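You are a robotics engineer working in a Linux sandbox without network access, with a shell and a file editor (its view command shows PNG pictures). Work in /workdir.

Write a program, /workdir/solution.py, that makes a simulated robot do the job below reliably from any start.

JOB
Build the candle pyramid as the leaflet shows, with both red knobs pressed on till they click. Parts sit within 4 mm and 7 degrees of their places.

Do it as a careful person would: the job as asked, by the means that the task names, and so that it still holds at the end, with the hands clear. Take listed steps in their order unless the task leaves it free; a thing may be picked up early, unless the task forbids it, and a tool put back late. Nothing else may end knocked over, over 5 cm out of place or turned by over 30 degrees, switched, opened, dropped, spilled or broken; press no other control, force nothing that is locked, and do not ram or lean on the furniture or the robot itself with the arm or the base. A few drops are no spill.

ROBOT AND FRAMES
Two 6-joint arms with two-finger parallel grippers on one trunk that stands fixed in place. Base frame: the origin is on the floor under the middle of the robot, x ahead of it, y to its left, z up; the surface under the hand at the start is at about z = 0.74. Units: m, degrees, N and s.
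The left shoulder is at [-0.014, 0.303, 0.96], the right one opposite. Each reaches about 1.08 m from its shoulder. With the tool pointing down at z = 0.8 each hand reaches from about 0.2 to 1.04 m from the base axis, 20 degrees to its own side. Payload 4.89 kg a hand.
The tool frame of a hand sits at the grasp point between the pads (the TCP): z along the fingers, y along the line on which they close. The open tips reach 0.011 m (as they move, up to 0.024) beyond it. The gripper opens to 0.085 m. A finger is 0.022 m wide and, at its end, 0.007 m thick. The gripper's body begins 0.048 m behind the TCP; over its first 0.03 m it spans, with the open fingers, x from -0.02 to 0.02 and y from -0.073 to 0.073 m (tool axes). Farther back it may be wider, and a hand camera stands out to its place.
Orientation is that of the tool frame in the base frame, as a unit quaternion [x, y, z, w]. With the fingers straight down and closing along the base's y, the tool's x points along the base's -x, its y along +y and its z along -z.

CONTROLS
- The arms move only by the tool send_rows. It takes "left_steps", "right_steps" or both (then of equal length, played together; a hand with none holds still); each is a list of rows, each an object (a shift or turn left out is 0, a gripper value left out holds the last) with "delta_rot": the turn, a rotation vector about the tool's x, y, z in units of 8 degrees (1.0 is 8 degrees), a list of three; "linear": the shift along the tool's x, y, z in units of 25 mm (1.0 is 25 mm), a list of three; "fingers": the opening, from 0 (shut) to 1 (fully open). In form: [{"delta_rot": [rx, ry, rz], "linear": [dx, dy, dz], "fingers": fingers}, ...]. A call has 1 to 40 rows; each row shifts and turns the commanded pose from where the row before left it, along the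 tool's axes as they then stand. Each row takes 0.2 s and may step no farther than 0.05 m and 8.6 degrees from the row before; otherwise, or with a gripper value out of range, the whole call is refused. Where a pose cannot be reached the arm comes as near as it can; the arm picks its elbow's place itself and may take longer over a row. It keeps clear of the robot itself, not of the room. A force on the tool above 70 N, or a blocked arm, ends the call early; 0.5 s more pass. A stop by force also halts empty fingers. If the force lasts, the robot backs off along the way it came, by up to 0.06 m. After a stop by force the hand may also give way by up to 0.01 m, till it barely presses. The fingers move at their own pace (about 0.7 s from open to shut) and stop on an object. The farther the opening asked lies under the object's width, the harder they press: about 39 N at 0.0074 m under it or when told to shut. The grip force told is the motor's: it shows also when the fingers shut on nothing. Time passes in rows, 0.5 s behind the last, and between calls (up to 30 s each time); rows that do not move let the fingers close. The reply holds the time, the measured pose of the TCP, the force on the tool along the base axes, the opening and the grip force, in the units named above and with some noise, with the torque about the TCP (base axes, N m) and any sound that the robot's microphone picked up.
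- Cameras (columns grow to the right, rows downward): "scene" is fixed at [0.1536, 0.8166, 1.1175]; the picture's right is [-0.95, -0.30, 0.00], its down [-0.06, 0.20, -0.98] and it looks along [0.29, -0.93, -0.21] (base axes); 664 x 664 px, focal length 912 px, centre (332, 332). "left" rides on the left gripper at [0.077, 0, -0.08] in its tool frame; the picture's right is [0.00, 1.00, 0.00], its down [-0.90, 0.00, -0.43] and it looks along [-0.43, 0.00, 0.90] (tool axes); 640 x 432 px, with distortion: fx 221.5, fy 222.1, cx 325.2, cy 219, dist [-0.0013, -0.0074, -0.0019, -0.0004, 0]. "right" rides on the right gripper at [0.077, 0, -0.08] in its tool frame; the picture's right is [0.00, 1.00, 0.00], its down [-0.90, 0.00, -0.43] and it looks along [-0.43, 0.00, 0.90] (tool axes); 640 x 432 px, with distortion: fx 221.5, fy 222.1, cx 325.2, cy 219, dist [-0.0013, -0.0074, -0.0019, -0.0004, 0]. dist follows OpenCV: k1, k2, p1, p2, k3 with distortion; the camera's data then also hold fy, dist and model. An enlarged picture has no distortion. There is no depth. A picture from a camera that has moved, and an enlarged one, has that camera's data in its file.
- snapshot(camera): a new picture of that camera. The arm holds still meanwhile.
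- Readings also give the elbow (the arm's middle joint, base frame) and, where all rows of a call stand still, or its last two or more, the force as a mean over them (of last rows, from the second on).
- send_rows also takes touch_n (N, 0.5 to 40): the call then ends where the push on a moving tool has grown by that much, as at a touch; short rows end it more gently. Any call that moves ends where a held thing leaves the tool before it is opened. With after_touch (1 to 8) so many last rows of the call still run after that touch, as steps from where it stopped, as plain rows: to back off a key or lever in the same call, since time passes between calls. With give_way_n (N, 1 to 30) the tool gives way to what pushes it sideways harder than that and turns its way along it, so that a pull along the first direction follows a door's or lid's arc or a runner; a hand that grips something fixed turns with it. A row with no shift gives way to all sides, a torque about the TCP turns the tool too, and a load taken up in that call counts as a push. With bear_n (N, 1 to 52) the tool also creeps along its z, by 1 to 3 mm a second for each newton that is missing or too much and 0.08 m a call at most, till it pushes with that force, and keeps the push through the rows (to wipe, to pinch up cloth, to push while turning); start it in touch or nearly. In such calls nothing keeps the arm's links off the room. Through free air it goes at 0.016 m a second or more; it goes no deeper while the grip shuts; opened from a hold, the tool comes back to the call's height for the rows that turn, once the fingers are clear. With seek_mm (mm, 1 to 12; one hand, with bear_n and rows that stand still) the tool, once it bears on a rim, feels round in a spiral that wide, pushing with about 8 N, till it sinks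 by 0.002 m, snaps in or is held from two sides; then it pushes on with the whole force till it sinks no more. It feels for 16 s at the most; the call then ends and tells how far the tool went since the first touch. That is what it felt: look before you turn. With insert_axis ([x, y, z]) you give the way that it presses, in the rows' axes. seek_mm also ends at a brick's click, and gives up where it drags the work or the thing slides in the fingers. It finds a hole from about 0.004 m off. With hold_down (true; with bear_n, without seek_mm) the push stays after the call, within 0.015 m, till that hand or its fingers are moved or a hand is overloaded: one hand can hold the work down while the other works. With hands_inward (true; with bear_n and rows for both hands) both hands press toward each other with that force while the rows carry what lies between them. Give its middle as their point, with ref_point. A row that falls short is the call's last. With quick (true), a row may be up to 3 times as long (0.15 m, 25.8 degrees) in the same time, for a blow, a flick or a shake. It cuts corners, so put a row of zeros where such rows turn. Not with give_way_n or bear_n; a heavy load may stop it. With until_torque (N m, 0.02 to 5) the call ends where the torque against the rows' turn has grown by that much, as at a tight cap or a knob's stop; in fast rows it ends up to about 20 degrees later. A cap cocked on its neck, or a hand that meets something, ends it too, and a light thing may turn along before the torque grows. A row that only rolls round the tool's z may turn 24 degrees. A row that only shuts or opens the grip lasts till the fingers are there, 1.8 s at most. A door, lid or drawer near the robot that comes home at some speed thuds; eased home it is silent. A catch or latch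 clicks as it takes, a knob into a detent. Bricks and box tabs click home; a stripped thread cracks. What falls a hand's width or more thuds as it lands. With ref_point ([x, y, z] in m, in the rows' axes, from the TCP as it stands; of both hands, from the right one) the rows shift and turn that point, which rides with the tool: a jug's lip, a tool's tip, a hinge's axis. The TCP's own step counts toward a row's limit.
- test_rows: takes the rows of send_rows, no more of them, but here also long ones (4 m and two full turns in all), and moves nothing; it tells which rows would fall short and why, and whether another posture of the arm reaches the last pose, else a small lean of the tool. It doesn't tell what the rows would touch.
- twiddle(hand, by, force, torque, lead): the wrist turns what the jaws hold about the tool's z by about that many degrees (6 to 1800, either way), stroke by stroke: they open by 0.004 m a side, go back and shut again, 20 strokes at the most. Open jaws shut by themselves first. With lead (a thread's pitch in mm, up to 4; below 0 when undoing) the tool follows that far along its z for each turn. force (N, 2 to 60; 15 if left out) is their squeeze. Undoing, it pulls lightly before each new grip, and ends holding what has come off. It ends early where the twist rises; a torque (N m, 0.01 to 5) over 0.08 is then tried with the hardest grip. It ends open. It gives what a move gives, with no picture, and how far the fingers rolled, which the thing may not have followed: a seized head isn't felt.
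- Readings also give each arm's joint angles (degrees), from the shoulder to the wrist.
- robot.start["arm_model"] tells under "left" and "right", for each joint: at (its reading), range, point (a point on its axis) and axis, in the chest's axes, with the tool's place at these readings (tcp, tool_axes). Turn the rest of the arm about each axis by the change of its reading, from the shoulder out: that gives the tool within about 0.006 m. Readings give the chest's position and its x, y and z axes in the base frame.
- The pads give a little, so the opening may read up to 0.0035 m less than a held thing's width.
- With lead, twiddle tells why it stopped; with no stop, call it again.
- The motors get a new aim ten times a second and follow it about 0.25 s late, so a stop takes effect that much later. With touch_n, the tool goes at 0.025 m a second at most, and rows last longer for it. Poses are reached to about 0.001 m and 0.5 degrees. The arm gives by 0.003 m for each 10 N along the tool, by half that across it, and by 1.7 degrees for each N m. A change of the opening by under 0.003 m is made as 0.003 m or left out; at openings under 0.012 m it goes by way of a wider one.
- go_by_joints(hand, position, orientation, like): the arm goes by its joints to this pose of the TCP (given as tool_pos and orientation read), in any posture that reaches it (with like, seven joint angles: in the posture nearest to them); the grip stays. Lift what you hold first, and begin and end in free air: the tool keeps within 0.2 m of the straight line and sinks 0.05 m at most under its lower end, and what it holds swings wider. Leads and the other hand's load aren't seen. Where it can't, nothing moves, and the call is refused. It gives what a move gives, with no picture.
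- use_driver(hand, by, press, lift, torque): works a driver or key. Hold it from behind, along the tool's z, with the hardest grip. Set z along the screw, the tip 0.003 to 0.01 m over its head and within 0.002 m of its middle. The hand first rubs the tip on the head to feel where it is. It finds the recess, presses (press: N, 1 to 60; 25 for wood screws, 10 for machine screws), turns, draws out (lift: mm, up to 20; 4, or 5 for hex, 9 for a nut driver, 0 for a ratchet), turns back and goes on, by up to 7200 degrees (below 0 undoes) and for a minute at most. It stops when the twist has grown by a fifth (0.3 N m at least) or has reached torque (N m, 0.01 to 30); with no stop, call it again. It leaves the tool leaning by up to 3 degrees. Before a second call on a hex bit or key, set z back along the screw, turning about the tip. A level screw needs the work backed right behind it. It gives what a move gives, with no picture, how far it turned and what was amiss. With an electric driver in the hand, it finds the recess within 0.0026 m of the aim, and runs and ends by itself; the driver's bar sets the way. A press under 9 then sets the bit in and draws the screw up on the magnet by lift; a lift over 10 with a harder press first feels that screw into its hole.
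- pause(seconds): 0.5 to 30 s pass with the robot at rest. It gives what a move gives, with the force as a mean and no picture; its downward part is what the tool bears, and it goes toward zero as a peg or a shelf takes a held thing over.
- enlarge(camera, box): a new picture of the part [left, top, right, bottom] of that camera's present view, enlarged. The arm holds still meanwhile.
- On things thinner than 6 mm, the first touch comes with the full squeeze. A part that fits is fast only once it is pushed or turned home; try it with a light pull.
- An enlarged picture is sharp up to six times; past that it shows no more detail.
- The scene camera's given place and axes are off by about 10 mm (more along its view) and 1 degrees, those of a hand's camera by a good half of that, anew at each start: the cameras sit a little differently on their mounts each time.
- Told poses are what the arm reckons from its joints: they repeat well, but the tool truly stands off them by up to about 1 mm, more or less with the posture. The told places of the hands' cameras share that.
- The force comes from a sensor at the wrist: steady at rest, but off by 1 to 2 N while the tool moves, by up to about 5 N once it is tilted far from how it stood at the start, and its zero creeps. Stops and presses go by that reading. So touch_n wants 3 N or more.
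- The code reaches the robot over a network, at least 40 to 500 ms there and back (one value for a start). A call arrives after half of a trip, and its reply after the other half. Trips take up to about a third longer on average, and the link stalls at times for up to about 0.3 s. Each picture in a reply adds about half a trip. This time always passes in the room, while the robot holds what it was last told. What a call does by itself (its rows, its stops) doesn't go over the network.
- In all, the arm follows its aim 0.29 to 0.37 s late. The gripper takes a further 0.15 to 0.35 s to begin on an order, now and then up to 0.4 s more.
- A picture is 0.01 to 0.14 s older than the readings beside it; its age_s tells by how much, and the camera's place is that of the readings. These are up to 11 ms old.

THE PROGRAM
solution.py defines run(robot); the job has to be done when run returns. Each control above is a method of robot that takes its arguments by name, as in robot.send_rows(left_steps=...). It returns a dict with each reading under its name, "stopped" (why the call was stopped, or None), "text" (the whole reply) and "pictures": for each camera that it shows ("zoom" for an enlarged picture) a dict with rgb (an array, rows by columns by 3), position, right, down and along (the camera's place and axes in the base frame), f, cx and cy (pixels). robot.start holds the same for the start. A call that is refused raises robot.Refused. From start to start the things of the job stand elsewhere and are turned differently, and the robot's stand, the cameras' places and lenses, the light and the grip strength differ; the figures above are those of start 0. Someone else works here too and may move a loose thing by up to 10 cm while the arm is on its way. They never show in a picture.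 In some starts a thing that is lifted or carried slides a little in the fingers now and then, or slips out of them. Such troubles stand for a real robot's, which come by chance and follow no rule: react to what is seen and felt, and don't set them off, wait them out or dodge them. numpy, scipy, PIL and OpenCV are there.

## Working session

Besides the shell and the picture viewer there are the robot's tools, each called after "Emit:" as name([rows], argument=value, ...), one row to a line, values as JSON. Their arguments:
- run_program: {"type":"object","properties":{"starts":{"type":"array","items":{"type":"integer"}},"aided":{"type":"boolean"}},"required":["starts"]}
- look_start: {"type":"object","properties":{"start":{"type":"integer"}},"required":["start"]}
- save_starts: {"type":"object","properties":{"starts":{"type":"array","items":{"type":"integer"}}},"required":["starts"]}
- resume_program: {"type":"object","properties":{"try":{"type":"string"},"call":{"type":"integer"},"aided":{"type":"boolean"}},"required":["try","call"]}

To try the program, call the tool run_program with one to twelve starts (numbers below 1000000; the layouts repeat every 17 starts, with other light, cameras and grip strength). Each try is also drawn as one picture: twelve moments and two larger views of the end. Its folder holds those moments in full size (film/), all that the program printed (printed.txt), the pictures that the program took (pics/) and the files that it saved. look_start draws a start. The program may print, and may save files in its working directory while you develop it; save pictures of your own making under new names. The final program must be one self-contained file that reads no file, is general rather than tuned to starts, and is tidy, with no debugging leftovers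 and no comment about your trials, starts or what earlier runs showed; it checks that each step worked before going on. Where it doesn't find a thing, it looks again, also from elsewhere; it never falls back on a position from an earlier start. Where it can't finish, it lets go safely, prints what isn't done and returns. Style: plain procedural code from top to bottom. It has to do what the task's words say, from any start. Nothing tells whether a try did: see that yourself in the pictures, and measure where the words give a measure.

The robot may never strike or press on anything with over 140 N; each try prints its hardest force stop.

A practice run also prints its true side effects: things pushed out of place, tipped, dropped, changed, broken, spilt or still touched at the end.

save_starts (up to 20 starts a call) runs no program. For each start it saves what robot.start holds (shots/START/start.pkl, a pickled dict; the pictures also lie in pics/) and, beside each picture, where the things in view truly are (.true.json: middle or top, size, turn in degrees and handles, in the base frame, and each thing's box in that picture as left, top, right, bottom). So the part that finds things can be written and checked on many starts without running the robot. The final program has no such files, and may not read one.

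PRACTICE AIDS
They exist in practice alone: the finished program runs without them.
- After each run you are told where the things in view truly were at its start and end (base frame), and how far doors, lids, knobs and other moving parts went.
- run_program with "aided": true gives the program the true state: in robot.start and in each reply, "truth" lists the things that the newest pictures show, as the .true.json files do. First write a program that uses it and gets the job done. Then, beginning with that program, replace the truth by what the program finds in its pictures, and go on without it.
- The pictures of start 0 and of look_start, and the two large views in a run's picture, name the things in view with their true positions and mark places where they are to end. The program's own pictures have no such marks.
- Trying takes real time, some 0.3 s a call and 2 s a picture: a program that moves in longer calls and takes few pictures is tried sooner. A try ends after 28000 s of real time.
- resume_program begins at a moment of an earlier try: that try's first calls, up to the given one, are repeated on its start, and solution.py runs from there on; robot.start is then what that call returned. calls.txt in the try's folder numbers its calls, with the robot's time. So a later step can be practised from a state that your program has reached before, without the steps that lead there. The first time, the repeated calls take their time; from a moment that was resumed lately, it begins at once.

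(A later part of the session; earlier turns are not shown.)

View /workdir/v/a.png

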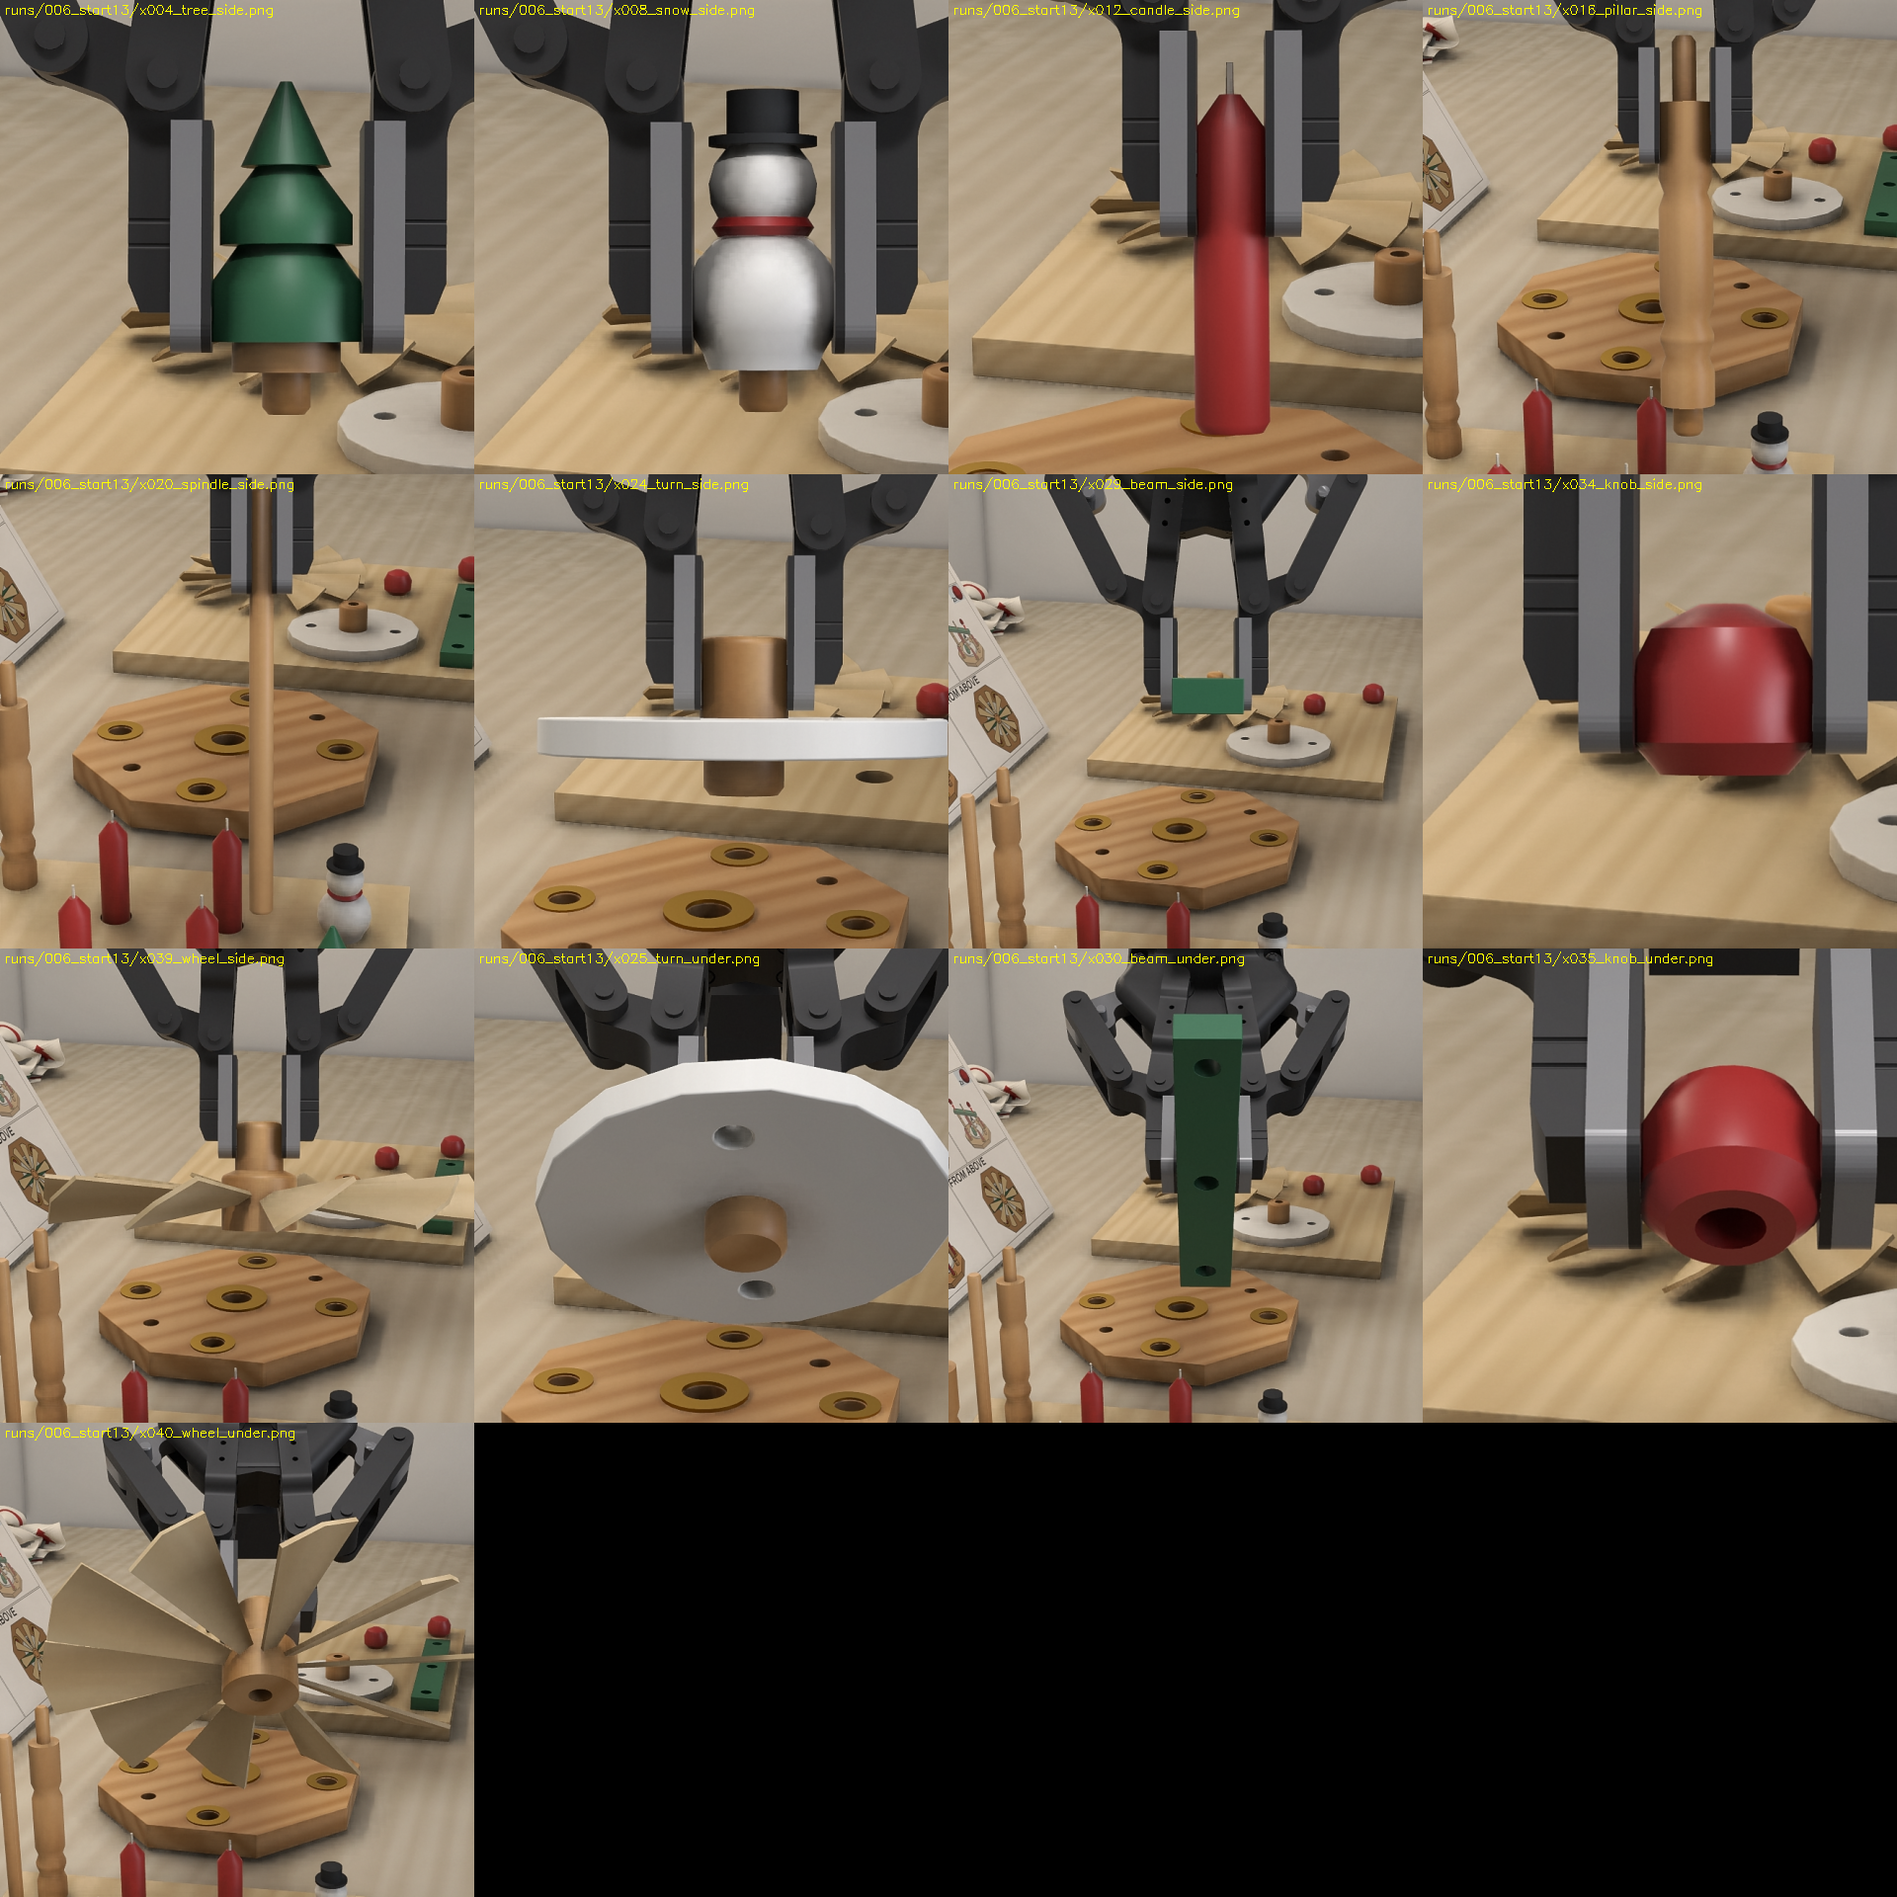

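View /workdir/v/b.png

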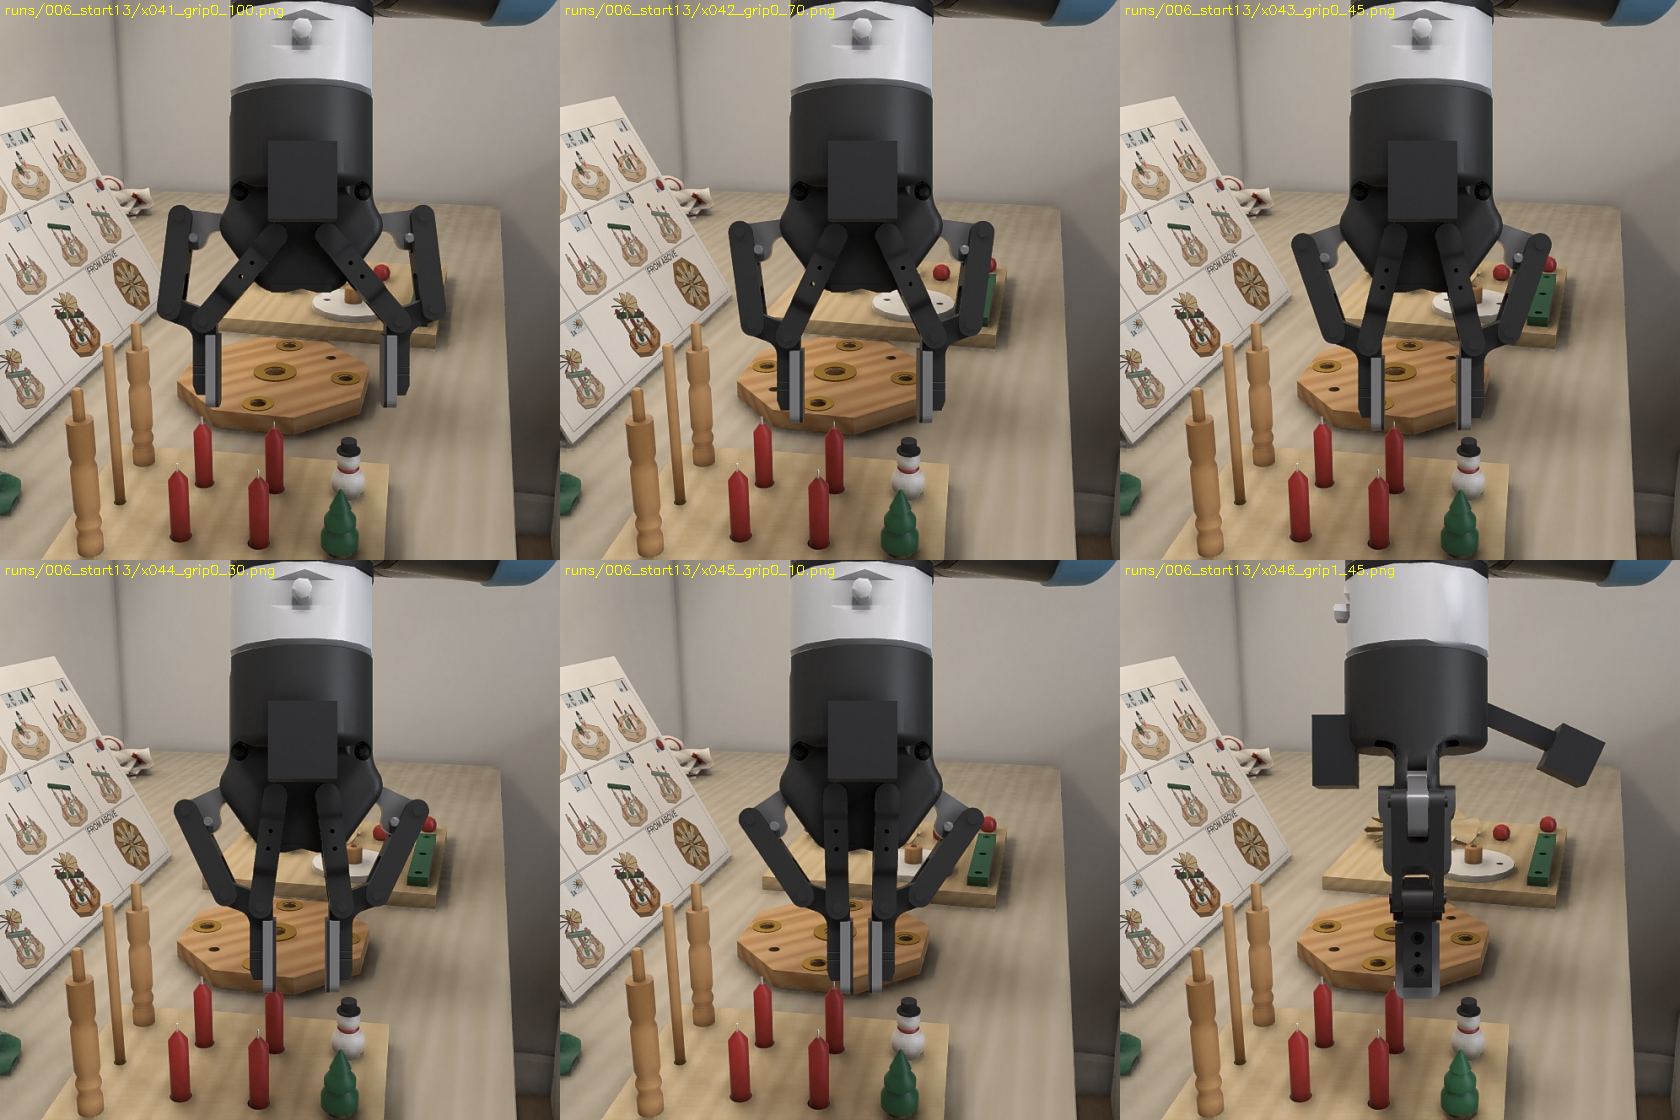

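View /workdir/v/c.png

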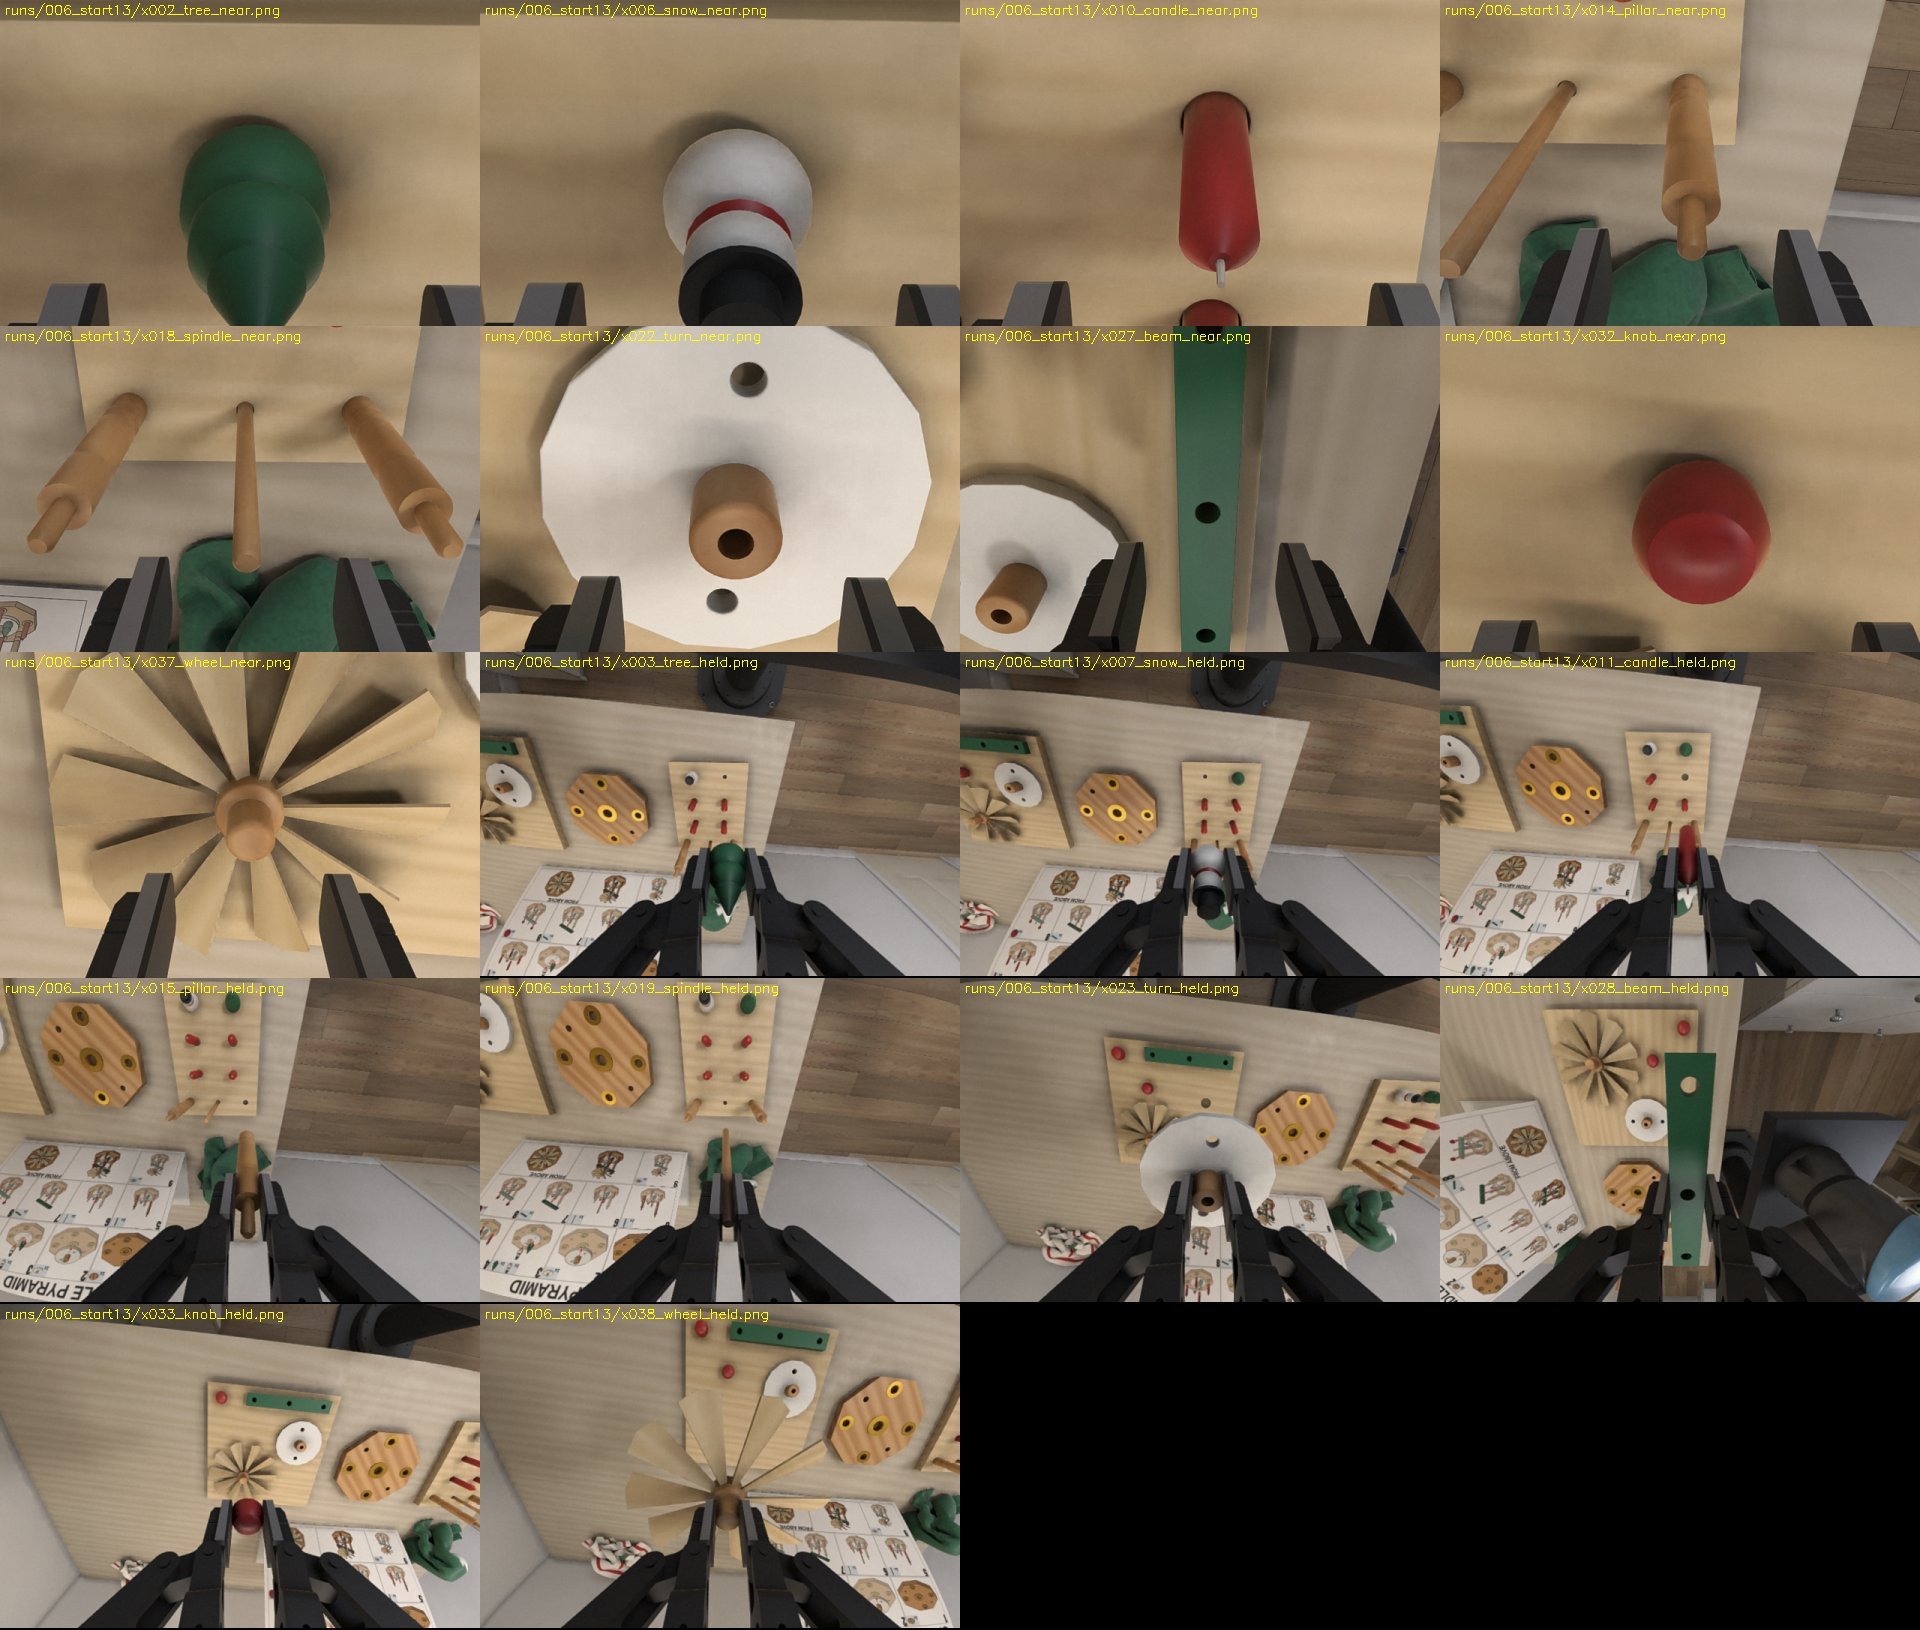

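```bash
cd /workdir/dev && cat > p0_head.py <<'EOF'
import itertools

import cv2
import numpy as np
from scipy import ndimage
from scipy.spatial.transform import Rotation

MM = 0.001
X, Y, Z = np.eye(3)
HANDS = ('left', 'right')
SIDE = {'left': -1, 'right': 1}

command, reading, opening, shoulder, mount, held = {}, {}, {}, {}, {}, {}


class Trouble(Exception):
    """A step did not work out."""


def unit(v):
    v = np.asarray(v, float)
    return v / np.maximum(np.linalg.norm(v, axis=-1, keepdims=True), 1e-12)


def turn(axis, degrees):
    return Rotation.from_rotvec(unit(axis) * np.radians(degrees)).as_matrix()


def frame(position=(0, 0, 0), axes=np.eye(3)):
    pose = np.eye(4)
    pose[:3, :3], pose[:3, 3] = axes, position
    return pose


def shifted(pose, shift):
    return frame(pose[:3, 3] + shift, pose[:3, :3])


def carry(pose, points):
    return np.asarray(points, float) @ pose[:3, :3].T + pose[:3, 3]


def inv(pose):
    return frame(-pose[:3, :3].T @ pose[:3, 3], pose[:3, :3].T)


def heading(v):
    return np.degrees(np.arctan2(v[1], v[0]))


def wrap(angle, period=360):
    return (angle + period / 2) % period - period / 2


def angle_between(a, b):
    return np.degrees(np.arccos(np.clip(unit(a) @ unit(b), -1, 1)))


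def pointing(yaw, lean=0.0):
    """Tool axes: fingers down and leaning toward the heading yaw, the camera behind them."""
    return turn(Z, yaw) @ np.diag([-1.0, 1, -1]) @ turn(Y, -lean)


CAMERA = frame([0.077, 0, -0.0796], np.column_stack([Y, [-0.9028, 0, -0.43], [-0.43, 0, 0.9028]]))


def posture(hand, pose):
    side, (x, _, z, p) = SIDE[hand], pose[:3].T
    wrist = p - 0.242 * z
    out = wrist - shoulder[hand]
    swing = np.arctan2(out[1], out[0]) - side * np.arcsin(min(1, 0.134 / np.hypot(out[0], out[1])))
    ahead = np.array([np.cos(swing), np.sin(swing), 0])
    across = np.array([-ahead[1], ahead[0], 0])
    link = unit(np.cross(z, across))
    far, high = (out - 0.1 * link) @ ahead, (out - 0.1 * link)[2]
    span = np.hypot(far, high)
    pitch = np.degrees(np.arctan2(-link[2], link @ ahead))
    roll = side * np.degrees(np.arctan2(np.cross(x, link) @ z, -link @ x))
    return np.array([np.degrees(swing), pitch, np.degrees(np.arccos(np.clip(side * z @ across, -1, 1))), roll]), span


def posture_axes(hand, angles):
    swing, pitch, bend, roll = angles
    return turn(Z, swing) @ turn(Y, pitch) @ turn(X, SIDE[hand] * (90 - bend)) @ pointing(0) @ turn(Z, SIDE[hand] * roll)


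def note(reply):
    for hand in HANDS:
        axes = Rotation.from_quat(reply[hand + '_orientation']).as_matrix()
        reading[hand] = dict(pose=frame(reply[hand + '_tool_pos'], axes), width=reply[hand + '_gripper_width'],
                             force=np.array(reply[hand + '_contact_force']))
    return reply


def begin(robot):
    note(robot.start)
    for hand in HANDS:
        command[hand], mount[hand], held[hand] = reading[hand]['pose'], CAMERA, None
        shoulder[hand] = np.add(robot.start['chest position'], robot.start['arm_model'][hand]['point'][0])


def route(hand, start, goal, step=0.04):
    a, b = posture(hand, start)[0], posture(hand, goal)[0]
    n = int(np.ceil(max(np.linalg.norm(goal[:3, 3] - start[:3, 3]) / step, 1e-3)))
    while True:
        poses = [frame(start[:3, 3] + (goal[:3, 3] - start[:3, 3]) * t, posture_axes(hand, a + (b - a) * t)) for t in np.arange(1, n + 1) / n]
        turns = [Rotation.from_matrix(p[:3, :3].T @ q[:3, :3]).magnitude() for p, q in zip([start] + poses, poses)]
        if max(turns) < np.radians(8.4):
            return poses
        n = max(n + 1, int(n * max(turns) / np.radians(8.4)))


def send(robot, hand, poses, fingers=None, rest=0, **options):
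    rows, last = [], command[hand]
    for pose in poses:
        step = inv(last) @ pose
        rows.append({'linear': (step[:3, 3] / 0.025).tolist(), 'delta_rot': (Rotation.from_matrix(step[:3, :3]).as_rotvec(degrees=True) / 8).tolist()})
        last = pose
    rows += [{'linear': [0, 0, 0]} for _ in range(rest)]
    if fingers is not None:
        rows[0]['fingers'] = min(1.0, fingers / 0.085)
    for first in range(0, len(rows), 40):
        reply = note(robot.send_rows(**{hand + '_steps': rows[first:first + 40]}, **options))
        if reply['stopped']:
            break
    command[hand] = reading[hand]['pose'] if reply['stopped'] or 'bear_n' in options else last
    return reply


def go(robot, hand, goal, step=0.04, **options):
    return send(robot, hand, route(hand, command[hand], goal, step), **options)
EOF
cat > dev_log.py <<'EOF'

import pickle, time
np.set_printoptions(precision=4, suppress=True, linewidth=200)
N=[0]
def keep(pic,tag,h,**more):
    N[0]+=1
    d=dict(pic); d.update(tool=reading[h]['pose'],cmd=command[h],hand=h,tag=tag,width=reading[h]['width'],**more)
    cv2.imwrite(f'x{N[0]:03d}_{tag}.png',d.pop('rgb')[:,:,::-1])
    pickle.dump(d,open(f'x{N[0]:03d}_{tag}.pkl','wb'))
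def rel(a,b):
    d=inv(a)@b
    return np.r_[d[:3,3]*1000,Rotation.from_matrix(d[:3,:3]).as_rotvec(degrees=True)].round(2)
def told(pic): return frame(pic['position'],Rotation.from_matrix(np.column_stack([pic['right'],pic['down'],pic['along']])).as_matrix())
def zoom(robot,h,P,r,tag,**more):
    c=carry(inv(command[h]@CAMERA),P); uv=np.array([325.2,219])+221.5*c[:2]/c[2]; s=221.5*r/c[2]
    box=[int(max(0,uv[0]-s)),int(max(0,uv[1]-s)),int(min(640,uv[0]+s)),int(min(432,uv[1]+s))]
    q=robot.enlarge(camera=h,box=box); keep(q['pictures']['zoom'],tag,h,**more); return q['pictures']['zoom']
def aim(P,dist,R):
    return frame(np.asarray(P,float)-R@(dist*CAMERA[:3,2]+CAMERA[:3,3]),R)
def say(h,r,tag=''):
    print(tag,h,r['time'],'cmd',command[h][:3,3],'err',((reading[h]['pose']-command[h])[:3,3]*1000).round(2),'F',r[h+'_contact_force'],'T',r[h+'_ft_torque'],'w',r[h+'_gripper_width'],r['stopped'] or '', {k:v for k,v in r.items() if not k.startswith(('left','right','chest')) and k not in('text','time','stopped','pictures','truth')})
EOF
cat > ex3.py <<'EOF'
def run(robot):
    begin(robot)
    B=np.array([0.639,0.068,0.76])
    park={'left':frame([0.40,0.6,1.05],pointing(0)),'right':frame([0.55,-0.5,1.05],pointing(0))}
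    for h in HANDS: print(h,posture(h,command[h]),robot.start[h+'_joint angles'],rel(command[h]@CAMERA,told(robot.start['pictures'][h])))
    for h in HANDS:
        r=go(robot,h,park[h]); say(h,r)
    for h in HANDS:
        c=heading(B-shoulder[h])-SIDE[h]*10
        for i,(yaw,lean,d) in enumerate([(0,0,.3),(0,0,.2),(70,0,.24),(140,0,.24),(-70,0,.24),(-140,0,.24),(0,25,.30),(60,-20,.28),(-60,20,.30)]):
            goal=aim(B,d,pointing(c+yaw,lean))
            r=go(robot,h,goal,rest=1); say(h,r)
            e1=rel(command[h],reading[h]['pose'])
            r=note(robot.pause(seconds=0.5)); e2=rel(command[h],reading[h]['pose'])
            pic=zoom(robot,h,B,0.1,f'cal_{h}{i}')
            print('  ',posture(h,command[h]),r[h+'_joint angles'],'\n  ',e1,e2,rel(command[h]@CAMERA,told(pic)))
        go(robot,h,shifted(command[h],0.1*Z)); go(robot,h,park[h])
EOF
cat p0_head.py dev_log.py ex3.py > ../solution.py
```

```text
(no output)
```

Emit:
run_program(starts=[1,18])

```text
start 1: the program ran to its end; ended at 105 s after 60 calls; force stops 0; side effects: none; picture: runs/007_start1/film.png
truly, at the start (base frame, m): pyramid base middle [0.639, 0.068, 0.751], turned -53.0 degrees; thin candle middle [0.429, 0.209, 0.778], turned -45.0 degrees; thin candle middle [0.478, 0.159, 0.778], turned -45.0 degrees; thin candle middle [0.469, 0.248, 0.778], turned -45.0 degrees; thin candle middle [0.518, 0.198, 0.778], turned -45.0 degrees; turned pillar middle [0.492, 0.306, 0.814], turned -45.0 degrees; turned pillar middle [0.576, 0.22, 0.814], turned -45.0 degrees; wooden tree middle [0.388, 0.169, 0.778], turned -45.0 degrees; wooden snowman middle [0.437, 0.119, 0.777], turned -45.0 degrees; thin spindle middle [0.534, 0.263, 0.817], turned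 -45.0 degrees; white turntable middle [0.772, -0.127, 0.767], turned -48.0 degrees; green beam middle [0.737, -0.213, 0.764], turned -48.0 degrees; vane wheel middle [0.968, -0.19, 0.778], turned -121.0 degrees; round knob middle [0.816, -0.229, 0.768], turned 132.0 degrees; round knob middle [0.816, -0.311, 0.768], turned -80.0 degrees; green t-shirt middle [0.614, 0.416, 0.775], its own corners (two of the hem, then the upper outer ends) [[0.56, 0.332, 0.742], [0.634, 0.386, 0.741], [0.715, 0.417, 0.741], [0.521, 0.461, 0.741]], the middle of its top edge [0.655, 0.512, 0.748], 22% lying open
truly, at the end (base frame, m): pyramid base middle [0.639, 0.068, 0.751], turned -53.0 degrees; thin candle middle [0.429, 0.209, 0.778], turned -45.0 degrees; thin candle middle [0.478, 0.159, 0.778], turned -45.0 degrees; thin candle middle [0.469, 0.248, 0.778], turned -45.0 degrees; thin candle middle [0.518, 0.198, 0.778], turned -45.0 degrees; turned pillar middle [0.492, 0.306, 0.814], turned -45.0 degrees; turned pillar middle [0.576, 0.22, 0.814], turned -45.0 degrees; wooden tree middle [0.388, 0.169, 0.778], turned -45.0 degrees; wooden snowman middle [0.437, 0.119, 0.777], turned -45.0 degrees; thin spindle middle [0.534, 0.263, 0.817], turned -45.0 degrees; white turntable middle [0.772, -0.127, 0.767], turned -48.0 degrees; green beam middle [0.737, -0.213, 0.764], turned -48.0 degrees; vane wheel middle [0.968, -0.19, 0.778], turned -121.0 degrees; round knob middle [0.816, -0.229, 0.768], turned 132.0 degrees; round knob middle [0.816, -0.311, 0.768], turned -80.0 degrees; green t-shirt middle [0.614, 0.416, 0.775], its own corners (two of the hem, then the upper outer ends) [[0.56, 0.332, 0.742], [0.634, 0.386, 0.741], [0.715, 0.417, 0.741], [0.521, 0.461, 0.741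]], the middle of its top edge [0.655, 0.512, 0.748], 22% lying open
 0.29 -0.67] F [0.1, -0.1, -0.7] T [0.01, 0.03, -0.01] w 0.0853  {}
   (array([ 27.9952,  -0.    ,  90.    , -72.1145]), np.float64(0.6572632537194635)) [28.0, 39.5, 0.0, 72.9, 112.2, 89.8, -72.0] 
   [-0.36  0.34  0.67 -0.22 -0.26  0.13] [-0.38  0.44  0.67 -0.22 -0.26  0.13] [ 0.03 -0.55  0.93 -0.14  0.21  0.2 ]
 right 69.9 cmd [0.6648 0.0635 0.8971] err [-0.41  0.3  -0.67] F [-0.2, -0.3, -0.5] T [0.01, -0.01, -0.01] w 0.0853  {}
   (array([  28.6603,   -0.    ,   90.    , -141.4494]), np.float64(0.6864969228064953)) [28.7, 43.6, 0.0, 65.6, 109.0, 90.0, -141.3] 
   [-0.46 -0.23  0.67 -0.12 -0.1  -0.02] [-0.44 -0.13  0.67 -0.12 -0.1   0.09] [-0.11 -0.21  0.64 -0.16  0.13  0.13]
 right 77.6 cmd [0.6189 0.0848 0.8971] err [-0.7   0.3  -0.27] F [0.6, 0.0, -0.2] T [-0.01, 0.1, 0.01] w 0.0853  {}
   (array([31.825 , -0.    , 90.    , 71.7153]), np.float64(0.6657236073114585)) [31.9, 40.5, 0.0, 71.1, 111.7, 89.9, 72.0] 
   [ 0.73 -0.22  0.27 -0.11  0.04  0.35] [ 0.73 -0.22  0.27 -0.11  0.04  0.24] [-0.05 -0.29  0.05  0.01 -0.01  0.23]
 right 81.8 cmd [0.6479 0.0926 0.8971] err [-0.81 -0.14 -0.97] F [-0.2, 0.0, 0.1] T [-0.03, -0.02, -0.01] w 0.0853  {}
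   (array([ 31.1811,  -0.    ,  90.    , 141.0714]), np.float64(0.6920836070405649)) [31.2, 44.3, 0.0, 64.4, 108.7, 90.0, 141.1] 
   [-0.41 -0.72  0.97  0.    0.    0.06] [-0.41 -0.72  0.97  0.    0.   -0.1 ] [-0.27 -0.    1.08 -0.09  0.01 -0.03]
 right 87.7 cmd [0.5283 0.0038 0.9113] err [-0.42 -0.11 -0.75] F [1.2, -0.4, -0.3] T [0.01, 0.17, 0.07] w 0.0853  {}
   (array([ 29.8324, -24.9997,  89.8828,  -0.2514]), np.float64(0.4433137060931938)) [29.9, 19.5, 0.0, 114.6, 159.2, 89.9, 0.0] 
   [ 0.69  0.11  0.5   0.12 -0.21  0.16] [ 0.61  0.06  0.54  0.01 -0.14  0.3 ] [-0.01 -1.06  0.05 -0.07 -0.16  0.18]
 right 92.2 cmd [0.639  0.0864 0.9376] err [-0.26 -0.35 -0.98] F [0.1, 0.5, -0.1] T [-0.1, 0.02, 0.0] w 0.0853  {}
   (array([ 36.16  ,  12.0898, 106.0528, -52.2387]), np.float64(0.7520370968021933)) [36.1, 50.4, 0.0, 46.2, 84.5, 106.0, -52.2] 
   [-0.01  0.27  1.04 -0.08 -0.05 -0.15] [ 0.09  0.17  0.76 -0.1  -0.05  0.01] [-0.15 -0.62  1.06 -0.02  0.09  0.07]
 right 97.7 cmd [0.5399 0.1249 0.9219] err [-0.13  0.45 -0.52] F [0.6, -0.2, -0.2] T [-0.02, 0.07, 0.0] w 0.0853  {}
   (array([ 44.3205,  -5.6559, 109.2151,  73.2526]), np.float64(0.6283158769921939)) [44.3, 35.5, 0.0, 79.8, 121.2, 109.1, 73.1] 
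   [ 0.5   0.33  0.37 -0.31  0.07  0.04] [ 0.53  0.33  0.47 -0.22  0.03 -0.09] [-0.46 -0.31  0.52  0.02  0.2  -0.01]

start 18: the program ran to its end; ended at 110 s after 60 calls; force stops 0; side effects: none; picture: runs/007_start18/film.png
truly, at the start (base frame, m): pyramid base middle [0.639, 0.068, 0.751], turned -53.0 degrees; thin candle middle [0.429, 0.209, 0.778], turned -45.0 degrees; thin candle middle [0.478, 0.159, 0.778], turned -45.0 degrees; thin candle middle [0.469, 0.248, 0.778], turned -45.0 degrees; thin candle middle [0.518, 0.198, 0.778], turned -45.0 degrees; turned pillar middle [0.492, 0.306, 0.814], turned -45.0 degrees; turned pillar middle [0.576, 0.22, 0.814], turned -45.0 degrees; wooden tree middle [0.388, 0.169, 0.778], turned -45.0 degrees; wooden snowman middle [0.437, 0.119, 0.777], turned -45.0 degrees; thin spindle middle [0.534, 0.263, 0.817], turned -45.0 degrees; white turntable middle [0.772, -0.127, 0.767], turned -48.0 degrees; green beam middle [0.737, -0.213, 0.764], turned -48.0 degrees; vane wheel middle [0.968, -0.19, 0.778], turned -121.0 degrees; round knob middle [0.816, -0.229, 0.768], turned 132.0 degrees; round knob middle [0.816, -0.311, 0.768], turned -80.0 degrees; green t-shirt middle [0.614, 0.416, 0.775], its own corners (two of the hem, then the upper outer ends) [[0.56, 0.332, 0.742], [0.634, 0.386, 0.741], [0.715, 0.417, 0.741], [0.521, 0.461, 0.741]], the middle of its top edge [0.655, 0.512, 0.748], 22% lying open
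truly, at the end (base frame, m): pyramid base middle [0.639, 0.068, 0.751], turned -53.0 degrees; thin candle middle [0.429, 0.209, 0.778], turned -45.0 degrees; thin candle middle [0.478, 0.159, 0.778], turned -45.0 degrees; thin candle middle [0.469, 0.248, 0.778], turned -45.0 degrees; thin candle middle [0.518, 0.198, 0.778], turned -45.0 degrees; turned pillar middle [0.492, 0.306, 0.814], turned -45.0 degrees; turned pillar middle [0.576, 0.22, 0.814], turned -45.0 degrees; wooden tree middle [0.388, 0.169, 0.778], turned -45.0 degrees; wooden snowman middle [0.437, 0.119, 0.777], turned -45.0 degrees; thin spindle middle [0.534, 0.263, 0.817], turned -45.0 degrees; white turntable middle [0.772, -0.127, 0.767], turned -48.0 degrees; green beam middle [0.737, -0.213, 0.764], turned -48.0 degrees; vane wheel middle [0.968, -0.19, 0.778], turned -121.0 degrees; round knob middle [0.816, -0.229, 0.768], turned 132.0 degrees; round knob middle [0.816, -0.311, 0.768], turned -80.0 degrees; green t-shirt middle [0.614, 0.416, 0.775], its own corners (two of the hem, then the upper outer ends) [[0.56, 0.332, 0.742], [0.634, 0.386, 0.741], [0.715, 0.417, 0.741], [0.521, 0.461, 0.741]], the middle of its top edge [0.655, 0.512, 0.748], 22% lying open
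0.39 -0.97] F [-0.3, -0.1, 0.0] T [0.02, -0.04, -0.01] w 0.0853  {}
   (array([ 28.0198,  -0.    ,  90.    , -72.1162]), np.float64(0.6571377410644769)) [28.0, 39.4, 0.0, 73.2, 112.7, 89.8, -71.9] 
   [-0.39 -0.06  0.97  0.1  -0.23  0.16] [-0.39 -0.06  1.07  0.1  -0.23  0.16] [-0.06 -0.14  1.9  -0.21 -0.24  0.13]
 right 73.2 cmd [0.6648 0.0635 0.8971] err [ 0.29  0.59 -0.67] F [-0.4, -0.3, -0.4] T [0.04, -0.07, 0.0] w 0.0853  {}
   (array([  28.685 ,   -0.    ,   90.    , -141.4509]), np.float64(0.6863723544199043)) [28.7, 43.7, 0.0, 65.3, 108.8, 90.0, -141.4] 
   [ 0.18 -0.63  0.67 -0.25 -0.21  0.01] [ 0.2  -0.53  0.67 -0.13 -0.22  0.01] [-1.24 -1.25  0.7  -0.15  0.14  0.03]
 right 81.1 cmd [0.6189 0.0848 0.8971] err [ 0.21  0.61 -0.47] F [0.1, -0.3, -0.2] T [0.05, 0.0, 0.01] w 0.0853  {}
   (array([31.8501, -0.    , 90.    , 71.7141]), np.float64(0.6655983910747976)) [31.9, 40.7, 0.0, 70.7, 111.3, 90.1, 71.8] 
   [ 0.23  0.6   0.47  0.22 -0.08  0.12] [ 0.16  0.52  0.57  0.22 -0.08  0.01] [ 0.98 -0.56  0.81 -0.16 -0.12 -0.03]
 right 85.7 cmd [0.6479 0.0926 0.8971] err [-0.   -0.24 -0.77] F [-0.3, 0.3, 0.1] T [-0.05, -0.04, 0.0] w 0.0853  {}
   (array([ 31.2062,  -0.    ,  90.    , 141.0702]), np.float64(0.6919591943483204)) [31.3, 44.3, 0.0, 64.4, 108.8, 90.2, 141.3] 
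   [-0.23  0.08  0.77 -0.19 -0.13  0.25] [-0.13  0.05  0.67 -0.19 -0.13  0.18] [ 0.17 -0.74  1.06 -0.06  0.21  0.23]
 right 91.8 cmd [0.5283 0.0038 0.9113] err [ 0.36 -0.16 -0.95] F [0.6, -0.2, -1.4] T [0.07, 0.01, 0.06] w 0.0853  {}
   (array([ 29.8566, -24.9997,  89.8819,  -0.2532]), np.float64(0.44318561569341985)) [29.8, 19.7, 0.0, 114.4, 158.9, 89.9, 0.0] 
   [ 0.2  -0.32  0.95  0.04  0.11  0.2 ] [ 0.24 -0.32  1.04  0.04  0.11  0.2 ] [ 0.27 -0.26  1.32  0.04 -0.12  0.19]
 right 96.5 cmd [0.639  0.0864 0.9376] err [-0.26  0.05 -1.18] F [0.6, -0.4, 0.0] T [0.06, 0.07, -0.05] w 0.0853  {}
   (array([ 36.1857,  12.0896, 106.0529, -52.2392]), np.float64(0.7519102103676912)) [36.2, 50.4, 0.0, 46.3, 84.7, 106.0, -52.2] 
   [-0.45  0.26  1.09 -0.03  0.03  0.05] [-0.32  0.16  1.03 -0.05 -0.12  0.13] [-0.14  0.44  1.47 -0.13 -0.06  0.07]
 right 102.3 cmd [0.5399 0.1249 0.9219] err [ 0.1  -0.   -1.02] F [1.4, -0.8, -0.5] T [0.12, 0.15, 0.01] w 0.0853  {}
   (array([ 44.3473,  -5.6557, 109.2152,  73.2533]), np.float64(0.6281926708902231)) [44.3, 35.6, 0.0, 79.6, 120.8, 109.1, 73.2] 
   [ 0.27  0.05  0.99 -0.06  0.12  0.02] [ 0.3   0.05  1.08 -0.06  0.12  0.02] [ 0.67 -0.82  1.    0.1   0.04 -0.  ]
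```

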